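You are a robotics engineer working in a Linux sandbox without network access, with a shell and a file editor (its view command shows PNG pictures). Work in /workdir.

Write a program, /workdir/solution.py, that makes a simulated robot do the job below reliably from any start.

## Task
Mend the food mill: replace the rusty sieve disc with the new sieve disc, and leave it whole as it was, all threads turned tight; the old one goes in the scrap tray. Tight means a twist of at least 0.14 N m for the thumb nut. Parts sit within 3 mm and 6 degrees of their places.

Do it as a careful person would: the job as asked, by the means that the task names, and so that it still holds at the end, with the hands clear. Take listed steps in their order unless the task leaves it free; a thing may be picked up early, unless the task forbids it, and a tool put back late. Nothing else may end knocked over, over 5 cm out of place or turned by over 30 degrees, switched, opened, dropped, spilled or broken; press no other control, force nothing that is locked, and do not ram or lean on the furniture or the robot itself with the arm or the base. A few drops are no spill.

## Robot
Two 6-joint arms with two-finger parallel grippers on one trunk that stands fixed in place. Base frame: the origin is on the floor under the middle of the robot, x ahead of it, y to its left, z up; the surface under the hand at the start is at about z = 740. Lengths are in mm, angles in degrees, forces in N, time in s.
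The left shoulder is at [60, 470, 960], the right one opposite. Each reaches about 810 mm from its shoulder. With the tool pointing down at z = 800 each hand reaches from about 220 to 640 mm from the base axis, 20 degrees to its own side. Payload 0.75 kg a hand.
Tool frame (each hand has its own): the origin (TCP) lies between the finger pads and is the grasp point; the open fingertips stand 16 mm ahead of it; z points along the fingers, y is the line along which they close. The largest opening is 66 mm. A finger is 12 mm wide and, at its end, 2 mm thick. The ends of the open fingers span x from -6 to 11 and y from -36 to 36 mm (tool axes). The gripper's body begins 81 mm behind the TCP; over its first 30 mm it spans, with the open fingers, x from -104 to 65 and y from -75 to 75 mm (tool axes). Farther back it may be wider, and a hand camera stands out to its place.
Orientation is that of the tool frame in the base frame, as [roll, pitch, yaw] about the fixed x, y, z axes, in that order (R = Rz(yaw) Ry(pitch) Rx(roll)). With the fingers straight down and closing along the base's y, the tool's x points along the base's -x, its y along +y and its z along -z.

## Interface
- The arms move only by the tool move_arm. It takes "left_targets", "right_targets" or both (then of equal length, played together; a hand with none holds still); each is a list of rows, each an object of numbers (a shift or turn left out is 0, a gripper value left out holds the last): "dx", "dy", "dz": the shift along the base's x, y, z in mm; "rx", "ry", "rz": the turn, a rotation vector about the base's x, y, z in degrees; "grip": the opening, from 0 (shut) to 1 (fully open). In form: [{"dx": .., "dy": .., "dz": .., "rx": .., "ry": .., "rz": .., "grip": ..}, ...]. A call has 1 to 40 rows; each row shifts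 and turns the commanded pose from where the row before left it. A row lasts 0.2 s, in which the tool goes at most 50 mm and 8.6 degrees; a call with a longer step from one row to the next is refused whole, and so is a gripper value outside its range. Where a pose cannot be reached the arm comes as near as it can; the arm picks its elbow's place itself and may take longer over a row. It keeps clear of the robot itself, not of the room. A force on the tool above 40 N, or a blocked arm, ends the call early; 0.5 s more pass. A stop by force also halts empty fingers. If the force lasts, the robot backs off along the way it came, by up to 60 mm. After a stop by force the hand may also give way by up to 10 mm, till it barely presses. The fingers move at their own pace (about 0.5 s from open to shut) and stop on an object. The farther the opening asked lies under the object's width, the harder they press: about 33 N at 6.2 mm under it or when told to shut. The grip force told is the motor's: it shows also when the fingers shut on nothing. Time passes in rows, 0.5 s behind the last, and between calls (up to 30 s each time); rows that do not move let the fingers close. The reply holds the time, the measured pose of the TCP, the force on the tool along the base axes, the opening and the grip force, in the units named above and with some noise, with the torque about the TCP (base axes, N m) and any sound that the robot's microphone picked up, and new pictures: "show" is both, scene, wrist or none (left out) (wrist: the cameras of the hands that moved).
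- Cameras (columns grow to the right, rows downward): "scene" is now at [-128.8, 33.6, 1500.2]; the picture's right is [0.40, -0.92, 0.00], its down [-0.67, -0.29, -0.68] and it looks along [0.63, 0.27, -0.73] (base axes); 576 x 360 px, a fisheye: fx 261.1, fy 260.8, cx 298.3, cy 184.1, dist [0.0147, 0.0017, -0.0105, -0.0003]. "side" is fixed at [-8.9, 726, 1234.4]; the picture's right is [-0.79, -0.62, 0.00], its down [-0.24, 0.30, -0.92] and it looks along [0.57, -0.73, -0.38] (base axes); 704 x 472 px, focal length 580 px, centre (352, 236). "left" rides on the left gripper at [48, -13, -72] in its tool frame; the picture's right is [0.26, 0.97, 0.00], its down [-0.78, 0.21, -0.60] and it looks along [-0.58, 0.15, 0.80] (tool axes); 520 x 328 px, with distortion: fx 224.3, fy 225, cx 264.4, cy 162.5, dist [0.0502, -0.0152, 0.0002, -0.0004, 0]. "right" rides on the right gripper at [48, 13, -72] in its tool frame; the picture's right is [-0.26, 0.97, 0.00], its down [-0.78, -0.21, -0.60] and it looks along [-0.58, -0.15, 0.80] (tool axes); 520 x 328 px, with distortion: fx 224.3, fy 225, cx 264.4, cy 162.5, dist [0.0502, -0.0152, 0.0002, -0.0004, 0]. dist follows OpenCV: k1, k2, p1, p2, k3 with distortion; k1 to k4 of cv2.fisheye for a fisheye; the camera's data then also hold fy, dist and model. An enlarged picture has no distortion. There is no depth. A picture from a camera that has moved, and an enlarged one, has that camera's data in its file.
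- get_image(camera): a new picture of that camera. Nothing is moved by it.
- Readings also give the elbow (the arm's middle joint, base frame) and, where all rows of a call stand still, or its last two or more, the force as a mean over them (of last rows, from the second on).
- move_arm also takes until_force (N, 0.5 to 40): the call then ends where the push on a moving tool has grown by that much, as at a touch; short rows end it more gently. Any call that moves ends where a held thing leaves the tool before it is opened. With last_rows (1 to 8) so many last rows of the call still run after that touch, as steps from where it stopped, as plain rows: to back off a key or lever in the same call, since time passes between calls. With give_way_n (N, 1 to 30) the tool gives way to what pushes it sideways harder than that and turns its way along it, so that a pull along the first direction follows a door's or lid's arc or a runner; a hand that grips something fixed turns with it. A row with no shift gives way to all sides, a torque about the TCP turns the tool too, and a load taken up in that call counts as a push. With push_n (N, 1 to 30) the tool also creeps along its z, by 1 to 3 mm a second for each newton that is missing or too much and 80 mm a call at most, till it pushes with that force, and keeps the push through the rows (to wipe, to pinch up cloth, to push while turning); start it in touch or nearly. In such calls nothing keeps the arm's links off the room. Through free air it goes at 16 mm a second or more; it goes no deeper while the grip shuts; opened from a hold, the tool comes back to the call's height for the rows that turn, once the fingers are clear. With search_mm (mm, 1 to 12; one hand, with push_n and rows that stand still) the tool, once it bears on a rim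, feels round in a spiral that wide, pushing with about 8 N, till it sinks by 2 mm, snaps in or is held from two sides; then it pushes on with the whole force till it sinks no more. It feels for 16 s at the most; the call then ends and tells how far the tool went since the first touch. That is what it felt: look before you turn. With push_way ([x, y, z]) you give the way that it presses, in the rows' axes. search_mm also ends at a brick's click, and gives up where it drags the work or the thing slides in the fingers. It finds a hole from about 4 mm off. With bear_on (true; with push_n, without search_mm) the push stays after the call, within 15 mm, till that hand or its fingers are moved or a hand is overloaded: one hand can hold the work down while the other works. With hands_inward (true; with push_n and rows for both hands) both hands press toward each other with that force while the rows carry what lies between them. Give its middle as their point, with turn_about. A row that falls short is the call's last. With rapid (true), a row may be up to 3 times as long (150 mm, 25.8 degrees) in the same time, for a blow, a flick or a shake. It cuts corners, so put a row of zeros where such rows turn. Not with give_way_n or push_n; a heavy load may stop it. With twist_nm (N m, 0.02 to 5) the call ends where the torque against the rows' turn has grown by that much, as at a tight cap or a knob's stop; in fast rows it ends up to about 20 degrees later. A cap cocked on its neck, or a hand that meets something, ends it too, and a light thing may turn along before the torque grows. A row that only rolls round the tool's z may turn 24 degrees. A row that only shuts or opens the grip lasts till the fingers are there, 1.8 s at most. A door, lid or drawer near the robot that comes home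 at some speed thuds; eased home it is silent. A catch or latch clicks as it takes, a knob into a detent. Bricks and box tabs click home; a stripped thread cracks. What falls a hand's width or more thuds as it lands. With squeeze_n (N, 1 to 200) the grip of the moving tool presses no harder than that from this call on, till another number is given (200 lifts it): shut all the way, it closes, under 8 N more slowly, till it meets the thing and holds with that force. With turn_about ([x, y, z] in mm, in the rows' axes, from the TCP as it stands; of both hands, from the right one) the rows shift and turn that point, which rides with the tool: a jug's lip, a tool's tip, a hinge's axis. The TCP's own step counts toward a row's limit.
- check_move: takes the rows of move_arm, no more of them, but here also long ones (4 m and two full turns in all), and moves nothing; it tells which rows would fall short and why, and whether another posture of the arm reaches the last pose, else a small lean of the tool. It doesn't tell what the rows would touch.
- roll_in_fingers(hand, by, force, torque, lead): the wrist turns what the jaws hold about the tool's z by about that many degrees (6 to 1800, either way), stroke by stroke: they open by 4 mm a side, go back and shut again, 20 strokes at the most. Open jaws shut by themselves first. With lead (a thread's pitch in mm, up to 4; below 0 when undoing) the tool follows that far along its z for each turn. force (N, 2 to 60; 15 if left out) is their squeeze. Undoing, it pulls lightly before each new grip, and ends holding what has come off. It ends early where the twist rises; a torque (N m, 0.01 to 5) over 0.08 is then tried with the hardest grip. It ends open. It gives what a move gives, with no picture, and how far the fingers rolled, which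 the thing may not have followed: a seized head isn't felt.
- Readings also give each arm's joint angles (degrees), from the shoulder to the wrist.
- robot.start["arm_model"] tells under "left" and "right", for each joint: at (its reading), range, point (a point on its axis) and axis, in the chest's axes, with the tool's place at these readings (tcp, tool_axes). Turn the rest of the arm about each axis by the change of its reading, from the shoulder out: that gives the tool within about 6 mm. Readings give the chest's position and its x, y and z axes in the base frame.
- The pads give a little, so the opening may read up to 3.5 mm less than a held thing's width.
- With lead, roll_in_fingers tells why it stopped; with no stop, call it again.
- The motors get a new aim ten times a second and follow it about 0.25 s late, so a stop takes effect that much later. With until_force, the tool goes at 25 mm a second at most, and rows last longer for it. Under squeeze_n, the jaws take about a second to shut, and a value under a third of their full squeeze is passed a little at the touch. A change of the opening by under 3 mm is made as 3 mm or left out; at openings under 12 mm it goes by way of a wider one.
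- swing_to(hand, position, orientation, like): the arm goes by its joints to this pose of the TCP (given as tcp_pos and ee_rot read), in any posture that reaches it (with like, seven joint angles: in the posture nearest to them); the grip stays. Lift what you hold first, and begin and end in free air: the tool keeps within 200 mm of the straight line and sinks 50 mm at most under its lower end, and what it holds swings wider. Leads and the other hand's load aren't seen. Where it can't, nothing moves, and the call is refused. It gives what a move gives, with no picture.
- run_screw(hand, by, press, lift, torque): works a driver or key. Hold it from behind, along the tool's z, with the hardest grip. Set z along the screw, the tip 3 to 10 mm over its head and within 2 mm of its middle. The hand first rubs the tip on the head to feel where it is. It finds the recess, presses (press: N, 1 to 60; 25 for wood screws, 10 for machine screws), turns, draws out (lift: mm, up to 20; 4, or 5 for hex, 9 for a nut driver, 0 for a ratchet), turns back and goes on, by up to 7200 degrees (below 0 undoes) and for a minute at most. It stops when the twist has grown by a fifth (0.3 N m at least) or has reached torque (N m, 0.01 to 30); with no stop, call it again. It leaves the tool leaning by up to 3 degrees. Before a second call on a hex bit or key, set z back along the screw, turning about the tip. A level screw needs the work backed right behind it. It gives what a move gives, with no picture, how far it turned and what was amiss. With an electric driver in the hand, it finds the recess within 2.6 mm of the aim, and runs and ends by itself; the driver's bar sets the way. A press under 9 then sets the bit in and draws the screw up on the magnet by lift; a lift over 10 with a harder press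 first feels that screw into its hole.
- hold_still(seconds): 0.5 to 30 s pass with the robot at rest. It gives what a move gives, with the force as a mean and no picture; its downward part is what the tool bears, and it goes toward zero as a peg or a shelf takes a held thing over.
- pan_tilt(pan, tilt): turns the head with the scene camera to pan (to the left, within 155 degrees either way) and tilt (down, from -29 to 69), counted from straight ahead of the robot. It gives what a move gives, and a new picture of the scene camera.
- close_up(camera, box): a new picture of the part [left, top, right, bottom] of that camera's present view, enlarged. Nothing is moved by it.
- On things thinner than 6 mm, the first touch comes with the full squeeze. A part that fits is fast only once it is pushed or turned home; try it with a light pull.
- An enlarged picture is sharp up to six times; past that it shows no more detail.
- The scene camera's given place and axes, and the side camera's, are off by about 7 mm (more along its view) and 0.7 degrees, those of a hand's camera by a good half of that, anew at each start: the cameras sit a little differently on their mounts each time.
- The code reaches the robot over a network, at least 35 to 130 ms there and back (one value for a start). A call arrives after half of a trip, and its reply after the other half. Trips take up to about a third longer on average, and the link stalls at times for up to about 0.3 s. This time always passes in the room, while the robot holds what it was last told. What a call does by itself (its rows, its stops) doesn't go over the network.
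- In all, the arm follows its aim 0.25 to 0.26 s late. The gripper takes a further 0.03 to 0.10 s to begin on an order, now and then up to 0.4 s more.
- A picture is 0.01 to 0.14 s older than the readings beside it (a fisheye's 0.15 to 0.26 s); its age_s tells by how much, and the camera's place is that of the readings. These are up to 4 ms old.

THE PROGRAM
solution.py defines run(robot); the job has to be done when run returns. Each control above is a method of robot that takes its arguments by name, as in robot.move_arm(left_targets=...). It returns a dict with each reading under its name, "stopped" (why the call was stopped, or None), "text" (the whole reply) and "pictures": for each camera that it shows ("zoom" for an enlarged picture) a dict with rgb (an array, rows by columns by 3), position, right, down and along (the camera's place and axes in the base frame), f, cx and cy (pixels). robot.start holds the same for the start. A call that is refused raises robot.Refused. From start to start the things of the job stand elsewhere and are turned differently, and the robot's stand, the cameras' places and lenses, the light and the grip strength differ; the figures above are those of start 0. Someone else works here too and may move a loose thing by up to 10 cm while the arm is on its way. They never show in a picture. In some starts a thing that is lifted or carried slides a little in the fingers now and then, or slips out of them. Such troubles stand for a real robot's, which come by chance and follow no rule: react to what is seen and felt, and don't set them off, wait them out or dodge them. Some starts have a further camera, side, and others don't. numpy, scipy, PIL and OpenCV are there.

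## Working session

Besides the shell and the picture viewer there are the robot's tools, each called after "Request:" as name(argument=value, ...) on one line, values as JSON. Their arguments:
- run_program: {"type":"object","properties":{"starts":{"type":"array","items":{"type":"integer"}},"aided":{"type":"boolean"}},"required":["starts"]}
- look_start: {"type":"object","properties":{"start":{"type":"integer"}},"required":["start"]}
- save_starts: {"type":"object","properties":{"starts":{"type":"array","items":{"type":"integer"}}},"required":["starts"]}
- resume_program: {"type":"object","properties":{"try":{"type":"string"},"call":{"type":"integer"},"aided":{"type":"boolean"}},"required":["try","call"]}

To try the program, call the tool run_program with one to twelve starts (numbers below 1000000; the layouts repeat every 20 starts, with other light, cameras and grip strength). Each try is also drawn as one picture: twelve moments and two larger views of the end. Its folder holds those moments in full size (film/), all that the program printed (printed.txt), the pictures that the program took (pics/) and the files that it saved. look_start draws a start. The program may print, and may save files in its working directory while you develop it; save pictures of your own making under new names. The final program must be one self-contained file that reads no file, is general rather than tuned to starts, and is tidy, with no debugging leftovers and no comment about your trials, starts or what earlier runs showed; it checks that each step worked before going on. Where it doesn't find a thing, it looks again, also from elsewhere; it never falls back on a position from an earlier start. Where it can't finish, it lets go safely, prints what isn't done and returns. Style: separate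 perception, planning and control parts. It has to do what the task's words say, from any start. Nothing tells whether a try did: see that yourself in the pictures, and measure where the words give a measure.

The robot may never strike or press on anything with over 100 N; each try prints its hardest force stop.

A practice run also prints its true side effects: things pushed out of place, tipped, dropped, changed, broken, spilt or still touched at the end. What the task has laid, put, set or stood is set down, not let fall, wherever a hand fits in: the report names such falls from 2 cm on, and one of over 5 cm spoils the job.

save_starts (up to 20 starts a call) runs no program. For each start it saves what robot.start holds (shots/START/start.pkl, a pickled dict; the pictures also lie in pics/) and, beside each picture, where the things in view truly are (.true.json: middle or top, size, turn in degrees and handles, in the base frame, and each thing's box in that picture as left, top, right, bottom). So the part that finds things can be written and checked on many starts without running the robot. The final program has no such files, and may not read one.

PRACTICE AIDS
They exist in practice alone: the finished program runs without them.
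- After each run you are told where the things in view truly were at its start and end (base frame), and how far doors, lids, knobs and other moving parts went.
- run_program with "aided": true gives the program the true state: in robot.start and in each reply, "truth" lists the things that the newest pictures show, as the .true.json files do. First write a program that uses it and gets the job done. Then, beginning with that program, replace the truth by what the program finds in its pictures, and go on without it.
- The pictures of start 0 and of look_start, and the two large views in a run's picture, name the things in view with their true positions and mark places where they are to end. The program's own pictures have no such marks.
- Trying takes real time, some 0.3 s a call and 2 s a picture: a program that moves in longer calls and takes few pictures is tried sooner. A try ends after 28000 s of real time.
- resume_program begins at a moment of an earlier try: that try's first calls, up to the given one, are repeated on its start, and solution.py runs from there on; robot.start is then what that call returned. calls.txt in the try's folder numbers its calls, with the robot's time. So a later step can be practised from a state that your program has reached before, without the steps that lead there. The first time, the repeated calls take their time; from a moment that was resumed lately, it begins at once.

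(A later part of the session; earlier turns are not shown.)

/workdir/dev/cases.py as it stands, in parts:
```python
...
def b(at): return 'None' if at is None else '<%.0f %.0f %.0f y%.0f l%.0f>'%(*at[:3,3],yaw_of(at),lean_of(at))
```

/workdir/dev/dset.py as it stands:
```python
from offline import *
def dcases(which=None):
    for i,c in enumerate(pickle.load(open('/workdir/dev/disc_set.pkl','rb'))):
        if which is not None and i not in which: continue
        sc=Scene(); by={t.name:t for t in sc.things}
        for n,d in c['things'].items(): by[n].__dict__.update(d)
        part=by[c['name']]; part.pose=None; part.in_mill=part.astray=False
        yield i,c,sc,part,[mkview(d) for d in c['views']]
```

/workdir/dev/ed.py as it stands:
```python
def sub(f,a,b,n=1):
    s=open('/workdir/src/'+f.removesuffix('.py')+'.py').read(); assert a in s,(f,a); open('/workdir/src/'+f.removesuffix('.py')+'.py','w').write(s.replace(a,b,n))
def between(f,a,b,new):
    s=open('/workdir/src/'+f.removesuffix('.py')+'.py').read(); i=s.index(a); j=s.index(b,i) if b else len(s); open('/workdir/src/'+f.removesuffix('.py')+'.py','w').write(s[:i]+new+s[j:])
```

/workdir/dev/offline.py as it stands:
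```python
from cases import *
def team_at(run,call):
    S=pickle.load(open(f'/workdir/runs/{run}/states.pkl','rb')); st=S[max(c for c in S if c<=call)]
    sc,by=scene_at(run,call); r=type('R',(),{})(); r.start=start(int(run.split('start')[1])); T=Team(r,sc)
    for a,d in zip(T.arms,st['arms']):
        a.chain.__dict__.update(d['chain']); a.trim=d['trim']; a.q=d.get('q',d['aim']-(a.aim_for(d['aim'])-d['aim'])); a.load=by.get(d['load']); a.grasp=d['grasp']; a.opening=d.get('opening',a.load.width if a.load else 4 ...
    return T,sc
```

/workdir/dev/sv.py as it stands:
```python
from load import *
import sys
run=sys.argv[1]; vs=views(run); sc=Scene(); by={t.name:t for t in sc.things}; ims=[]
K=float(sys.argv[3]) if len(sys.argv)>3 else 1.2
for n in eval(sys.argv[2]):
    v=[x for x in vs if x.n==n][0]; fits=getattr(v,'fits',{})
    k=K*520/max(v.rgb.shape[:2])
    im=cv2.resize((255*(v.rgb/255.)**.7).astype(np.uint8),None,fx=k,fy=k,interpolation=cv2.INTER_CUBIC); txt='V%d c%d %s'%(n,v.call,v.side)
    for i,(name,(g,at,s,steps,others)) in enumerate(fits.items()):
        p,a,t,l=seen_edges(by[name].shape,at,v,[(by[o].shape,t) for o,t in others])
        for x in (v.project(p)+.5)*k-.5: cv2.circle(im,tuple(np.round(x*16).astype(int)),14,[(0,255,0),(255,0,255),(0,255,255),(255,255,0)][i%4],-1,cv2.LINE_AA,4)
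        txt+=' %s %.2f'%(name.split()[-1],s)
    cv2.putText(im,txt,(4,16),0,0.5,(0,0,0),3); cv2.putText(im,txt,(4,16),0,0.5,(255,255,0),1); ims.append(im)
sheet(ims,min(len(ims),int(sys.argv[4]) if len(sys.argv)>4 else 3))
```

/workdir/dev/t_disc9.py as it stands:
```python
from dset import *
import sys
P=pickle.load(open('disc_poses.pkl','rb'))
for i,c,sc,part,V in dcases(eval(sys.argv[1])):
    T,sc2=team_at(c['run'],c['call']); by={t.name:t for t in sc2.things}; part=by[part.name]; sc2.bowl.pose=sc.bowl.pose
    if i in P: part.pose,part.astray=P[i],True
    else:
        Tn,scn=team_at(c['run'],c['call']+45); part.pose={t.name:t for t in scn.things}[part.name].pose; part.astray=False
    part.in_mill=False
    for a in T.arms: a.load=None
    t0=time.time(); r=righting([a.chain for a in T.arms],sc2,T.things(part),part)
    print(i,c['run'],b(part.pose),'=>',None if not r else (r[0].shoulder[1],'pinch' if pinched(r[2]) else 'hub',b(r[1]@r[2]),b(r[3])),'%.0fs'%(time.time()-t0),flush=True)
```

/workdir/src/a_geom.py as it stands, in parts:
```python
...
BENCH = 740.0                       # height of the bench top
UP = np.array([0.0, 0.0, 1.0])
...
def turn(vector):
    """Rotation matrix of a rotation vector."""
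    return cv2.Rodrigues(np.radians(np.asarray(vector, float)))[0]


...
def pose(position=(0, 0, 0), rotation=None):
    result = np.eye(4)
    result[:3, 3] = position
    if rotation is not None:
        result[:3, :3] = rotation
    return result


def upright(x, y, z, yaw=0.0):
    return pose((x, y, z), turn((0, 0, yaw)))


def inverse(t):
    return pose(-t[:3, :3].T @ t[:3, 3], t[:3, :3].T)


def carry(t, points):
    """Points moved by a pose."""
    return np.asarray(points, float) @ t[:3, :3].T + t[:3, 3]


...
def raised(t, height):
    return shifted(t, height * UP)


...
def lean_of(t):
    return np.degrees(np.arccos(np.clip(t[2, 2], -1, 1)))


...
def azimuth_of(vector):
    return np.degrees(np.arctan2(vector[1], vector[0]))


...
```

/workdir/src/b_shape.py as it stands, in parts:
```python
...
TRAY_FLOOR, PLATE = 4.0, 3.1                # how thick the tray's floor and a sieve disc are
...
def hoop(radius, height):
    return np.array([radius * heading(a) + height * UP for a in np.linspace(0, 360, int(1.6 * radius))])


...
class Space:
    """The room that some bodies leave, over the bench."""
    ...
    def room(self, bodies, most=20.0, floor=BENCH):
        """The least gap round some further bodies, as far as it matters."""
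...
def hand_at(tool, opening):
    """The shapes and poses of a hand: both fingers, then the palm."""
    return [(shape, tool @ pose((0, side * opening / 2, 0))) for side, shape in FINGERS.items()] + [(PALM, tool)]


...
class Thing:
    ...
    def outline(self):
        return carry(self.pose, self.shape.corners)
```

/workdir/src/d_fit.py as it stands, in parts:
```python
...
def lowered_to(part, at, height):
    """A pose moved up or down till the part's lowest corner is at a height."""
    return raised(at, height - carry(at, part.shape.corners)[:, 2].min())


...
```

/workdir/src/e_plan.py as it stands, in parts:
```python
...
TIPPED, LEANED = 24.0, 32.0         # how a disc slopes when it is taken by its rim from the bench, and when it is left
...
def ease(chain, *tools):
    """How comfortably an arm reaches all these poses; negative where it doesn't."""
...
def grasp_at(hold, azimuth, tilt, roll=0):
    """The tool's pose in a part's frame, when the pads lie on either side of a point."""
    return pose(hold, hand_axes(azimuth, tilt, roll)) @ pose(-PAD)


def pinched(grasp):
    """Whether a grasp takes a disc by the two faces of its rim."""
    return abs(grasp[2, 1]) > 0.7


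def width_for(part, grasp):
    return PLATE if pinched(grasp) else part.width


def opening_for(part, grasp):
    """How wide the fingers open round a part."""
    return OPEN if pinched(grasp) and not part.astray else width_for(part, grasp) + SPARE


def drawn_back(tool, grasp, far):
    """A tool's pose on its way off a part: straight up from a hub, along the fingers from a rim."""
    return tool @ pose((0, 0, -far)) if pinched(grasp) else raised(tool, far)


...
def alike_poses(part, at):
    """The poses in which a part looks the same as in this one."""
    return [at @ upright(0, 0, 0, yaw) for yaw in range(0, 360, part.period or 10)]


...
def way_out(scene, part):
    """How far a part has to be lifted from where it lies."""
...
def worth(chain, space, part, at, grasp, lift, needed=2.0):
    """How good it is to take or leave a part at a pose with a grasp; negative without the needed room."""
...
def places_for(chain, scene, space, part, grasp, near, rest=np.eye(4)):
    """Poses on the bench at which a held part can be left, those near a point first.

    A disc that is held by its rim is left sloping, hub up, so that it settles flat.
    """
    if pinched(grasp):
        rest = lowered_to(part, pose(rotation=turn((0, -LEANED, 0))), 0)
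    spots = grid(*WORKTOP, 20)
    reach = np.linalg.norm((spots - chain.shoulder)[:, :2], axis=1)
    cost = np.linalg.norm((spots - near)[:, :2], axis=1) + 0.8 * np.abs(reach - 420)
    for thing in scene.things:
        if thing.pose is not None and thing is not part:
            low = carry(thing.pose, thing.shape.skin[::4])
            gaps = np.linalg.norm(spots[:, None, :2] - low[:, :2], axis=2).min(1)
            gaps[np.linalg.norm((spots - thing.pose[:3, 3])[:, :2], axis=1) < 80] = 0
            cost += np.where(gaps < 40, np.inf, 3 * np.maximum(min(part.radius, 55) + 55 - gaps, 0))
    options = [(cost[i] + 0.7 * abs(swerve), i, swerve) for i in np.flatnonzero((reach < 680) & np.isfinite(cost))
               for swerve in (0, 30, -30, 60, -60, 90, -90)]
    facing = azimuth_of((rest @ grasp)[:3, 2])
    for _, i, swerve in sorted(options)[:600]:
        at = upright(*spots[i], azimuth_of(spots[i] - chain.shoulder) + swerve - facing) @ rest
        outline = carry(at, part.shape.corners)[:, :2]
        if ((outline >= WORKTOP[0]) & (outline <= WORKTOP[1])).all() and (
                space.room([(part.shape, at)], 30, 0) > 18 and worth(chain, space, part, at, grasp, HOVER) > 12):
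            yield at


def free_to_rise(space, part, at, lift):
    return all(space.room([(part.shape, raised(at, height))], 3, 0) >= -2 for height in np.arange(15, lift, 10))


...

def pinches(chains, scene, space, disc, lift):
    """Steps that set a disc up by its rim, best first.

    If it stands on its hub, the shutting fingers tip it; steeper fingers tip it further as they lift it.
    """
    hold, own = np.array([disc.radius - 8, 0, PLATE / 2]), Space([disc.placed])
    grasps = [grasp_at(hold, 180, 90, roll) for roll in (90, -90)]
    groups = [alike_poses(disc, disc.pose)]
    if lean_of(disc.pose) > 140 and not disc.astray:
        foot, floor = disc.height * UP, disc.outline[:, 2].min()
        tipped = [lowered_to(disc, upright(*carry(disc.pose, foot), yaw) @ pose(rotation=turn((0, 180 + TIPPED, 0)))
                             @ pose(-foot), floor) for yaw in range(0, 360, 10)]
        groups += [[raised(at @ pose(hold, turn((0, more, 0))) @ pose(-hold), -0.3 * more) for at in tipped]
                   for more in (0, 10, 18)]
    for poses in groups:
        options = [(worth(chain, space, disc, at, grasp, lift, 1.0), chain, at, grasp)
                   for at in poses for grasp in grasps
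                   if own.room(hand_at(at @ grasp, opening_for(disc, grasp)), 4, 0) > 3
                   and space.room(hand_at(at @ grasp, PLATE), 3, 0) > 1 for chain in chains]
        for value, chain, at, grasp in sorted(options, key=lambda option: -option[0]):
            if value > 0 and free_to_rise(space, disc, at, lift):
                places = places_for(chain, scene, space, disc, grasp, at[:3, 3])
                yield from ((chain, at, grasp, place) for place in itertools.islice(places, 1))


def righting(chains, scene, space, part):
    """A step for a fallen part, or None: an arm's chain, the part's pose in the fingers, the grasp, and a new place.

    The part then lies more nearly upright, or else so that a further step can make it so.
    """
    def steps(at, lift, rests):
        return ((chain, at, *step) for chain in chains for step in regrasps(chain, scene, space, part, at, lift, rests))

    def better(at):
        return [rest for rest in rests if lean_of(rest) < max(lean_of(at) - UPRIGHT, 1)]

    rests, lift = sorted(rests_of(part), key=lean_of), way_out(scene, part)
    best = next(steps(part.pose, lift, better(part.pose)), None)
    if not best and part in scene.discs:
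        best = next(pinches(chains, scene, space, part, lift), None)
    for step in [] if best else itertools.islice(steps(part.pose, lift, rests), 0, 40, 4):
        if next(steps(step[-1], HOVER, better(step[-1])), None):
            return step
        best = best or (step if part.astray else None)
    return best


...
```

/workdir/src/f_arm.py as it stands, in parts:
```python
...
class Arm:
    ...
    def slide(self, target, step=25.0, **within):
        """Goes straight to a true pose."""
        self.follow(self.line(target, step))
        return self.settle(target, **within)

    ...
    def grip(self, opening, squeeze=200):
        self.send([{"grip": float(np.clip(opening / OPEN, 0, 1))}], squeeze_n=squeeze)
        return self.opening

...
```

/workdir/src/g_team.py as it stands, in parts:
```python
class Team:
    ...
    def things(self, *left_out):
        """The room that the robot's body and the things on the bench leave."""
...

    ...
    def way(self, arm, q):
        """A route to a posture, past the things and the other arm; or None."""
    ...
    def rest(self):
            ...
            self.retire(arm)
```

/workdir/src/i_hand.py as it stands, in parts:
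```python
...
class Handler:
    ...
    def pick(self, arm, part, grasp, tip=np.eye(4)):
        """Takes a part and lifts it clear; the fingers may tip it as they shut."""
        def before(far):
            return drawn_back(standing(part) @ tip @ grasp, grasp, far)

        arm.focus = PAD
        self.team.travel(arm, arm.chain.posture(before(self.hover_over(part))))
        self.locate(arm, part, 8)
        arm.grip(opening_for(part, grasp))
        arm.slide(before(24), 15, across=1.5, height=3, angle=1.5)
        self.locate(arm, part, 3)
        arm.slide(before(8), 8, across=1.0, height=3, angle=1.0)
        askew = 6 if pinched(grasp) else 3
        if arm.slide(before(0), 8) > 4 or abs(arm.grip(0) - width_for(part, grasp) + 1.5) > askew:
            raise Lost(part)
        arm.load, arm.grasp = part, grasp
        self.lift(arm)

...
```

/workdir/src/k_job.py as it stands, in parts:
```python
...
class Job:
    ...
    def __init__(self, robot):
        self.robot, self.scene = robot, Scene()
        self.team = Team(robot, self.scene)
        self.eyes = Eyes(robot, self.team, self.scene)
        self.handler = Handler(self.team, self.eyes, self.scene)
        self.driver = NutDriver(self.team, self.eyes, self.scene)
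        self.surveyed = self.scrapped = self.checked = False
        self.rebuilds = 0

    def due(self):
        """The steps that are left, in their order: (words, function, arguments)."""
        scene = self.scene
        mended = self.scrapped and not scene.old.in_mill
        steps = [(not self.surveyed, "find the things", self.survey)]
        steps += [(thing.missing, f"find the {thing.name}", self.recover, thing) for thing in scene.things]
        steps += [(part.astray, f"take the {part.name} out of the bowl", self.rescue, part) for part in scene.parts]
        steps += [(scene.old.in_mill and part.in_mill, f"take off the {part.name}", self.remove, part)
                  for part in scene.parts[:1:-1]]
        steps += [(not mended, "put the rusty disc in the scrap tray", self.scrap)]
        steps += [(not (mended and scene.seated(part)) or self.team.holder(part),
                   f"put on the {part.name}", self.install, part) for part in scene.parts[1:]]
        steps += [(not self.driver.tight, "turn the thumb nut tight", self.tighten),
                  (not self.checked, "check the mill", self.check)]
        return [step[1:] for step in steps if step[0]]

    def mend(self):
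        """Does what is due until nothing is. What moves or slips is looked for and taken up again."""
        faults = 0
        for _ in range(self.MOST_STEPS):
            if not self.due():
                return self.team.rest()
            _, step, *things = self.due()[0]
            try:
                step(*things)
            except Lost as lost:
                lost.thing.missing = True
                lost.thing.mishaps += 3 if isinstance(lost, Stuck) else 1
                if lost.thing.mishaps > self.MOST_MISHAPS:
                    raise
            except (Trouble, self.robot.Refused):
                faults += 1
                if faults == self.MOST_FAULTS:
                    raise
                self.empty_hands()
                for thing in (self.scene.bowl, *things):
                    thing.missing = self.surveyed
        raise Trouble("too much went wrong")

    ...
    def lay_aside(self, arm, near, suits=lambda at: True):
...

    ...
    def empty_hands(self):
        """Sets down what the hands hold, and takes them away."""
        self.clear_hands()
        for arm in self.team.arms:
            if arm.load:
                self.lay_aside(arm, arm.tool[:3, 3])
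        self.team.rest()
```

View /workdir/runs/062_start40/film.png

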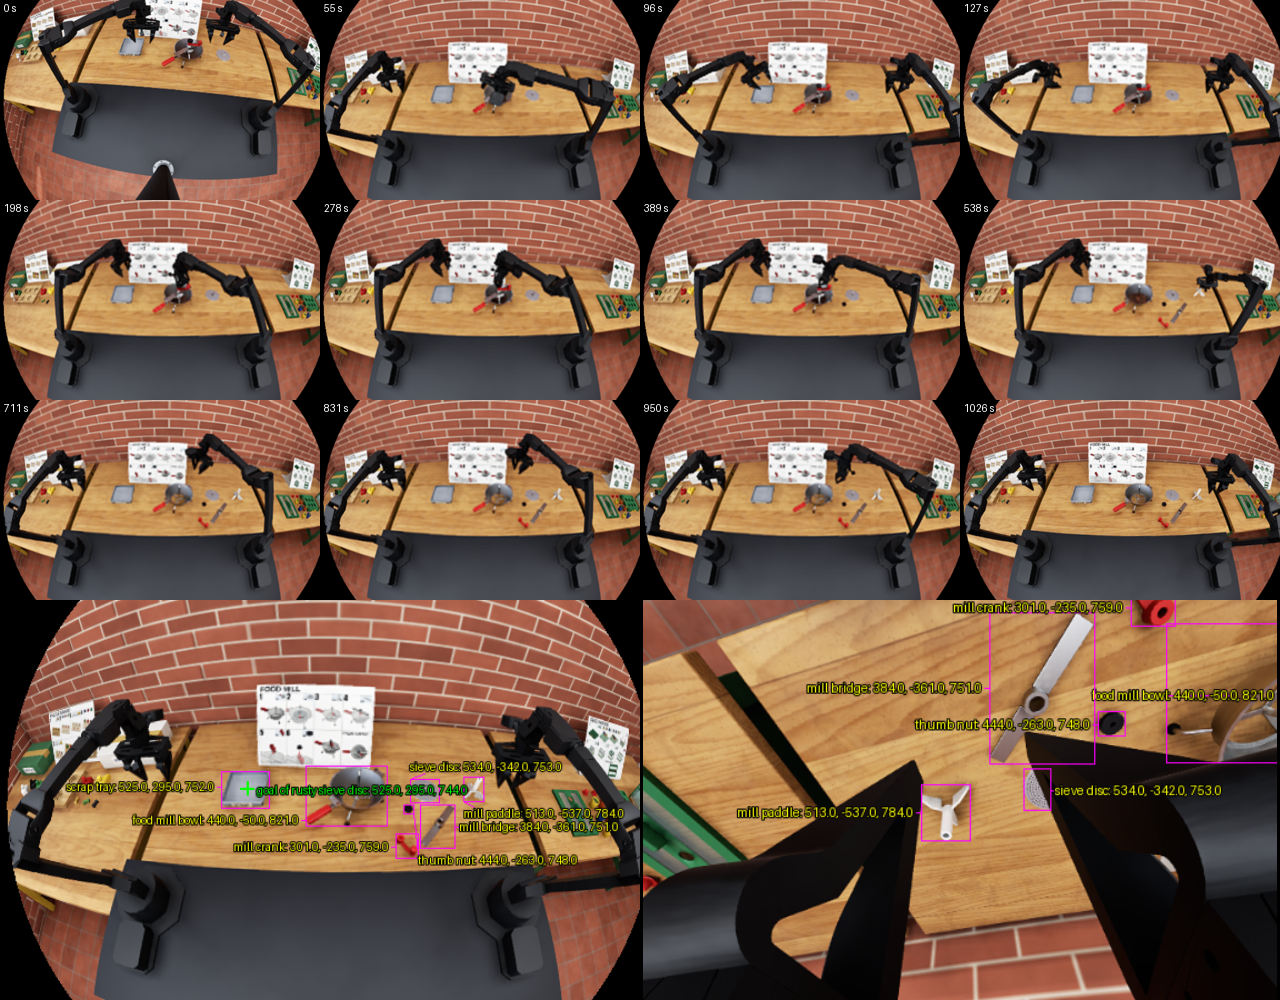

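```bash
cd /workdir/dev; grep -h -A12 "pick(.*l90.0>, " ../runs/05[2-9]*/log.txt ../runs/06*/log.txt | grep -E "grip\((left|right), 0\)" | awk '{print $5}' | sort -n | tr '\n' ' '; cat > t_disc11.py <<'E'
from offline import *
for run,call,name in (('062_start36',347,'old'),('062_start38',366,'new'),('054_start33',315,'old'),('054_start22',363,'old')):
    T,sc=team_at(run,call); disc=getattr(sc,name)
    for a in T.arms: a.load=None
    space=T.things(disc); lift=way_out(sc,disc); print(run,b(disc.pose),'bowl',b(sc.bowl.pose),'lift',lift, free_to_rise(space,disc,disc.pose,lift),[round(space.room([(disc.shape, raised(disc.pose, h))], 3, 0),1) for h in np.arange(0,lift,10)])
    for k,(chain,at,g,pl) in zip(range(8),pinches([a.chain for a in T.arms],sc,space,disc,lift)):
        rim=carry(inverse(at@g)@disc.pose,hoop(disc.radius,PLATE/2)); print('   ',b(at@g),rim[np.abs(rim[:,0])<4][rim[np.abs(rim[:,0])<4][:,2].argmin()])
    if run=='062_start36':
        own=Space([disc.placed]); grasps = [grasp_at((disc.radius - 8, 0, PLATE / 2), 180, 90, roll) for roll in (90, -90)]
        for at in alike_poses(disc,disc.pose):
            for g in grasps:
                tool=at@g
                if tool[2,2]>-.3: continue
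                o=opening_for(disc,g); way=[drawn_back(tool,g,f) for f in (0,10,22,45,60)]
                print('  ','az%d'%azimuth_of(tool[:3,2]),'z%.2f'%tool[2,2],'own%.0f shut%.0f'%(own.room(hand_at(tool,o),4,0),space.room(hand_at(tool,PLATE),3,0)),'room',[int(space.room(hand_at(w,o),10,BENCH-3)) for w in way],'ease',[int(ease(a.chain,tool,raised(tool,lift),way[-1])) for a in T.arms])
E
python t_disc11.py; grep -n "search_bowl" ../runs/062_start36/log.txt; python sv.py 062_start36 "range(64,68)" 0.9 4
```

```text
0.00 0.00 0.00 0.00 0.00 0.00 0.00 0.00 0.00 0.00 1.10 1.10 1.10 1.10 1.10 1.20 1.30 1.40 1.40 1.40 1.40 1.40 1.40 1.50 1.50 1.60 2.50 2.80 3.80 4.90 062_start36 <390 -143 821 y-173 l101> bowl <395 -174 740 y-78 l0> lift 88.92333394121874 True [np.float64(0.0), np.float64(0.2), np.float64(0.1), np.float64(0.1), np.float64(0.3), np.float64(-0.1), np.float64(0.1), np.float64(1.1), np.float64(1.8)]
   az-176 z-0.30 own4 shut-9 room [-8, -7, -3, -8, -14] ease [-1, -1]
   az-176 z-0.30 own4 shut-9 room [-8, -6, -1, -10, -15] ease [-1, -1]
   az-179 z-0.46 own4 shut3 room [1, 5, 8, 10, 10] ease [-1, -1]
   az-179 z-0.46 own4 shut3 room [2, 6, 10, 3, -2] ease [-1, -1]
   az178 z-0.60 own4 shut3 room [10, 10, 10, 10, 10] ease [-1, -1]
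   az178 z-0.60 own4 shut3 room [10, 10, 10, 10, 10] ease [-1, -1]
   az174 z-0.73 own4 shut3 room [10, 10, 10, 10, 10] ease [-1, -1]
   az174 z-0.73 own4 shut3 room [10, 10, 10, 10, 10] ease [-1, -1]
   az169 z-0.83 own4 shut3 room [10, 10, 10, 10, 10] ease [4, -1]
   az169 z-0.83 own4 shut3 room [9, 10, 10, 10, 10] ease [5, -1]
   az161 z-0.91 own4 shut3 room [5, 9, 10, 10, 10] ease [7, -1]
   az161 z-0.91 own4 shut3 room [2, 5, 9, 10, 10] ease [20, -1]
   az144 z-0.96 own4 shut-8 room [-6, -4, 0, 9, 10] ease [8, -1]
   az144 z-0.96 own4 shut-9 room [-6, -5, -2, 5, 10] ease [22, -1]
   az107 z-0.98 own4 shut-9 room [-7, -6, -5, 0, 10] ease [11, -1]
   az107 z-0.98 own4 shut-9 room [-7, -6, -5, 0, 10] ease [23, -1]
   az60 z-0.97 own4 shut-9 room [-7, -6, -4, 2, 10] ease [17, -1]
   az60 z-0.97 own4 shut-9 room [-7, -5, -2, 6, 10] ease [23, -1]
   az37 z-0.93 own4 shut2 room [2, 5, 8, 10, 10] ease [14, -1]
   az37 z-0.93 own4 shut3 room [3, 7, 10, 10, 10] ease [17, -1]
   az26 z-0.87 own4 shut3 room [9, 10, 10, 10, 10] ease [6, -1]
   az26 z-0.87 own4 shut3 room [10, 10, 10, 10, 10] ease [7, -1]
   az20 z-0.77 own4 shut3 room [10, 10, 10, 10, 10] ease [5, -1]
   az20 z-0.77 own4 shut3 room [10, 10, 10, 10, 10] ease [5, -1]
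   az16 z-0.66 own4 shut3 room [10, 10, 10, 10, 10] ease [-1, -1]
   az16 z-0.66 own4 shut3 room [10, 10, 10, 10, 10] ease [-1, -1]
   az13 z-0.52 own4 shut3 room [6, -1, -11, -8, -1] ease [-1, -1]
   az13 z-0.52 own4 shut3 room [6, 9, 10, 10, 10] ease [-1, -1]
   az11 z-0.37 own4 shut-4 room [-5, -1, 0, -11, -5] ease [-1, -1]
   az11 z-0.37 own4 shut-5 room [-5, -2, 1, 9, 8] ease [-1, -1]
062_start38 <408 -347 767 y-137 l150> bowl <366 -132 740 y-116 l0> lift 45.0 True [np.float64(3.0), 3, 3, 3, 3]
    <416 -372 785 y-170 l132> [ -0.89 -46.13  14.82]
    <409 -373 785 y180 l132> [  0.94 -46.74  15.4 ]
    <402 -372 785 y170 l132> [  2.79 -46.36  15.05]
    <414 -372 785 y10 l132> [ 2.89 46.13 14.82]
    <407 -373 785 y0 l132> [ 1.06 46.74 15.4 ]
    <400 -372 785 y-10 l132> [-0.79 46.36 15.05]
    <394 -370 785 y-20 l132> [-2.5  45.02 13.81]
    <426 -300 785 y-30 l132> [ 0.19  6.6  -1.98]
054_start33 <305 49 766 y180 l180> bowl <415 -107 740 y-93 l0> lift 45.0 True [3, 3, 3, 3, 3]
    <313 87 786 y170 l132> [ 1.22 25.78  3.65]
    <311 87 786 y-10 l132> [  0.78 -25.78   3.65]
054_start22 <392 31 766 y180 l180> bowl <389 -124 740 y-127 l0> lift 45.0 True [3, 3, 3, 3, 3]
    <400 70 787 y170 l124> [ 1.22 26.64  1.47]
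    <407 68 787 y160 l124> [ 2.45 26.62  1.49]
    <398 70 787 y-10 l124> [  0.78 -26.64   1.47]
    <405 69 787 y-20 l124> [ -0.45 -26.62   1.49]
    <413 65 787 y150 l124> [-0.34 26.63  1.48]
    <411 66 787 y-30 l124> [  2.34 -26.63   1.48]
    <393 71 787 y180 l124> [-0.01 26.63  1.48]
    <353 30 787 y90 l124> [  1.   -26.64   1.47]
296: 302        search_bowl(rusty disc, [V65,V66,V67,V68]) -> False 
338: 347        search_bowl(rusty disc, [V87,V88,V89,V90]) -> True 
374: 361        search_bowl(rusty disc, [V93,V94,V95,V96]) -> True 
410: 375        search_bowl(rusty disc, [V99,V100,V101,V102]) -> True 
```

View /tmp/m.png

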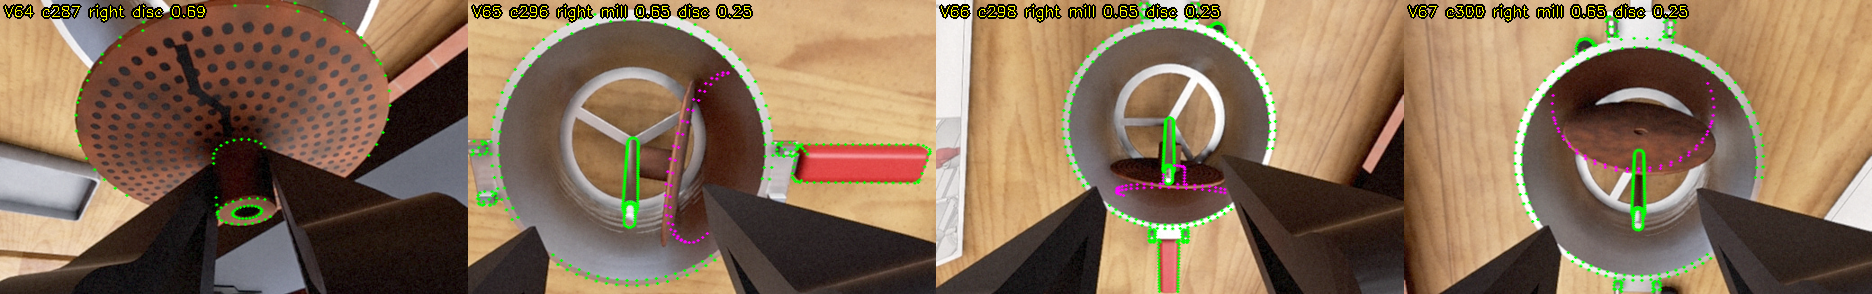

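```bash
cd /workdir/dev; cat > e1.py <<'E'
from ed import *
sub('e_plan',"in sorted(options)[:600]:","in sorted(options)[:None if pinched(grasp) else 600]:")
between('e_plan','def pinches','def righting','''def pinch_poses(disc, hold):
    """The poses that a disc may take in fingers that shut on a point of its rim, in groups, the surest first.

    If it stands on its hub, the shutting fingers tip it; steeper fingers tip it further as they lift it.
    """
    yield alike_poses(disc, disc.pose)
    if lean_of(disc.pose) > 140 and not disc.astray:
        foot, floor = disc.height * UP, disc.outline[:, 2].min()
        tipped = [lowered_to(disc, upright(*carry(disc.pose, foot), yaw) @ pose(rotation=turn((0, 180 + TIPPED, 0)))
                             @ pose(-foot), floor) for yaw in range(0, 360, 10)]
        for more in (0, 10, 18):
            yield [raised(at @ pose(hold, turn((0, more, 0))) @ pose(-hold), -0.3 * more) for at in tipped]


def pinches(chains, scene, space, disc, lift):
    """Steps that set a disc up by its rim, best first."""
    def encloses(tool, opening):
        between = (np.abs(carry(inverse(tool), rim)) < (4, opening / 2, 8)).all(1).any()
        return between and own.room(hand_at(tool, opening), 4, 0) > 3 and space.room(hand_at(tool, PLATE), 3, 0) > 1

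    hold, own = np.array([disc.radius - 8, 0, PLATE / 2]), Space([disc.placed])
    rim = carry(disc.pose, hoop(disc.radius, PLATE / 2))
    grasps = [grasp_at(hold, 180, 90, roll) for roll in (90, -90)]
    places = {(chain, i): list(itertools.islice(places_for(chain, scene, space, disc, grasp, disc.pose[:3, 3]), 1))
              for chain in chains for i, grasp in enumerate(grasps)}
    for poses in pinch_poses(disc, hold):
        options = [(worth(chain, space, disc, at, grasp, lift, 1.0), chain, at, grasp, place)
                   for at in poses for i, grasp in enumerate(grasps) if encloses(at @ grasp, opening_for(disc, grasp))
                   for chain in chains for place in places[chain, i]]
        for value, chain, at, grasp, place in sorted(options, key=lambda option: -option[0]):
            if value > 0 and free_to_rise(space, disc, at, lift):
                yield chain, at, grasp, place


''')
sub('i_hand','''        askew = 6 if pinched(grasp) else 3
        if arm.slide(before(0), 8) > 4 or abs(arm.grip(0) - width_for(part, grasp) + 1.5) > askew:
''','''        least, most = (0.5, 8) if pinched(grasp) else (part.width - 4.5, part.width + 1.5)
        if arm.slide(before(0), 8) > 4 or not least < arm.grip(0) < most:
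''')
sub('k_job','''        self.surveyed = self.scrapped = self.checked = False
''','''        self.surveyed = self.scrapped = self.checked = self.upset = False
''')
sub('k_job','''        steps = [(not self.surveyed, "find the things", self.survey)]
''','''        steps = [(self.upset, "empty the hands", self.empty_hands), (not self.surveyed, "find the things", self.survey)]
''')
sub('k_job','''                self.empty_hands()
                for thing''','''                self.upset = True
                for thing''')
sub('k_job','''                self.lay_aside(arm, arm.tool[:3, 3])
        self.team.rest()
''','''                self.lay_aside(arm, arm.tool[:3, 3])
        self.team.rest()
        self.upset = False
''')
E
python e1.py; time python t_disc11.py | grep -v " az"; time python t_disc9.py [0,12,15,20,10,19,2]
```

```text
062_start36 <390 -143 821 y-173 l101> bowl <395 -174 740 y-78 l0> lift 88.92333394121874 True [np.float64(0.0), np.float64(0.2), np.float64(0.1), np.float64(0.1), np.float64(0.3), np.float64(-0.1), np.float64(0.1), np.float64(1.1), np.float64(1.8)]
    <375 -156 872 y-177 l159> [ 1.56 -0.    2.  ]
    <413 -152 870 y-169 l155> [2.45 0.   2.02]
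    <366 -157 869 y-179 l150> [0.33 0.   2.  ]
    <365 -157 868 y1 l150> [ 1.67 -0.    2.  ]
    <373 -157 872 y3 l159> [0.44 0.   2.  ]
    <357 -157 862 y-2 l141> [ 2.9  -0.    2.03]
    <358 -157 864 y178 l141> [-0.9   0.    2.03]
    <411 -152 871 y11 l155> [-0.45  0.    2.02]
062_start38 <408 -347 767 y-137 l150> bowl <366 -132 740 y-116 l0> lift 45.0 True [np.float64(3.0), 3, 3, 3, 3]
    <426 -300 785 y-30 l132> [ 0.19  6.6  -1.98]
054_start33 <305 49 766 y180 l180> bowl <415 -107 740 y-93 l0> lift 45.0 True [3, 3, 3, 3, 3]
    <313 87 786 y170 l132> [ 1.22 25.78  3.65]
    <311 87 786 y-10 l132> [  0.78 -25.78   3.65]
054_start22 <392 31 766 y180 l180> bowl <389 -124 740 y-127 l0> lift 45.0 True [3, 3, 3, 3, 3]
    <400 70 787 y170 l124> [ 1.22 26.64  1.47]
    <407 68 787 y160 l124> [ 2.45 26.62  1.49]
    <398 70 787 y-10 l124> [  0.78 -26.64   1.47]
    <405 69 787 y-20 l124> [ -0.45 -26.62   1.49]
    <413 65 787 y150 l124> [-0.34 26.63  1.48]
    <411 66 787 y-30 l124> [  2.34 -26.63   1.48]
    <393 71 787 y180 l124> [-0.01 26.63  1.48]
    <353 30 787 y90 l124> [  1.   -26.64   1.47]
0 049_start80 <435 -67 824 y-114 l105> => (np.float64(-469.8), 'pinch', '<436 -97 870 y-123 l146>', '<298 -80 768 y-61 l32>') 1s
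2 049_start83 <299 101 766 y180 l180> => (np.float64(470.1), 'pinch', '<320 136 788 y150 l114>', '<298 100 768 y63 l32>') 2s
10 054_start22 <392 31 766 y180 l180> => (np.float64(470.1), 'pinch', '<400 70 787 y170 l124>', '<318 180 768 y72 l32>') 3s
12 054_start24 <375 -62 820 y41 l103> => (np.float64(-470.0), 'pinch', '<344 -64 866 y-147 l145>', '<458 -280 768 y-94 l32>') 1s
15 054_start31 <409 -84 813 y60 l132> => (np.float64(469.92396239904144), 'pinch', '<421 -46 851 y149 l134>', '<338 100 768 y67 l32>') 2s
19 054_start33 <305 49 766 y180 l180> => (np.float64(470.02396239904147), 'pinch', '<313 87 786 y170 l132>', '<298 40 768 y59 l32>') 3s
20 054_start34 <481 17 791 y-89 l76> => (np.float64(470.1), 'pinch', '<473 33 843 y78 l159>', '<318 100 768 y65 l32>') 2s
real	0m6.925s
user	0m7.784s
sys	0m0.200s

real	0m17.285s
user	0m20.385s
sys	0m0.339s
```

```bash
cd /workdir; ls; wc -l src/*.py; diff -rq src src_bak_061; cat dev/mk.sh
```

```text
__pycache__
dev
env.sh
pics
runs
shots
solution.py
src
src_bak_038
src_bak_048
src_bak_051
src_bak_055
src_bak_061
start0
tab.py
   246 src/a_geom.py
   251 src/b_shape.py
   222 src/c_view.py
   547 src/d_fit.py
   344 src/e_plan.py
   225 src/f_arm.py
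    63 src/g_team.py
   179 src/h_eyes.py
   151 src/i_hand.py
   135 src/j_nut.py
   224 src/k_job.py
    13 src/l_run.py
  2600 total
Files src/e_plan.py and src_bak_061/e_plan.py differ
Files src/i_hand.py and src_bak_061/i_hand.py differ
Files src/k_job.py and src_bak_061/k_job.py differ
#!/bin/bash
# mk.sh main [resume tuple] [until]
cd /workdir; (cat src/*.py dev/spy.py; echo "RESUME=${2:-None}; UNTIL=${3:-None}"; cat dev/$1.py) > solution.py; python -m py_compile solution.py && python -m pyflakes solution.py 2>/dev/null | head
```

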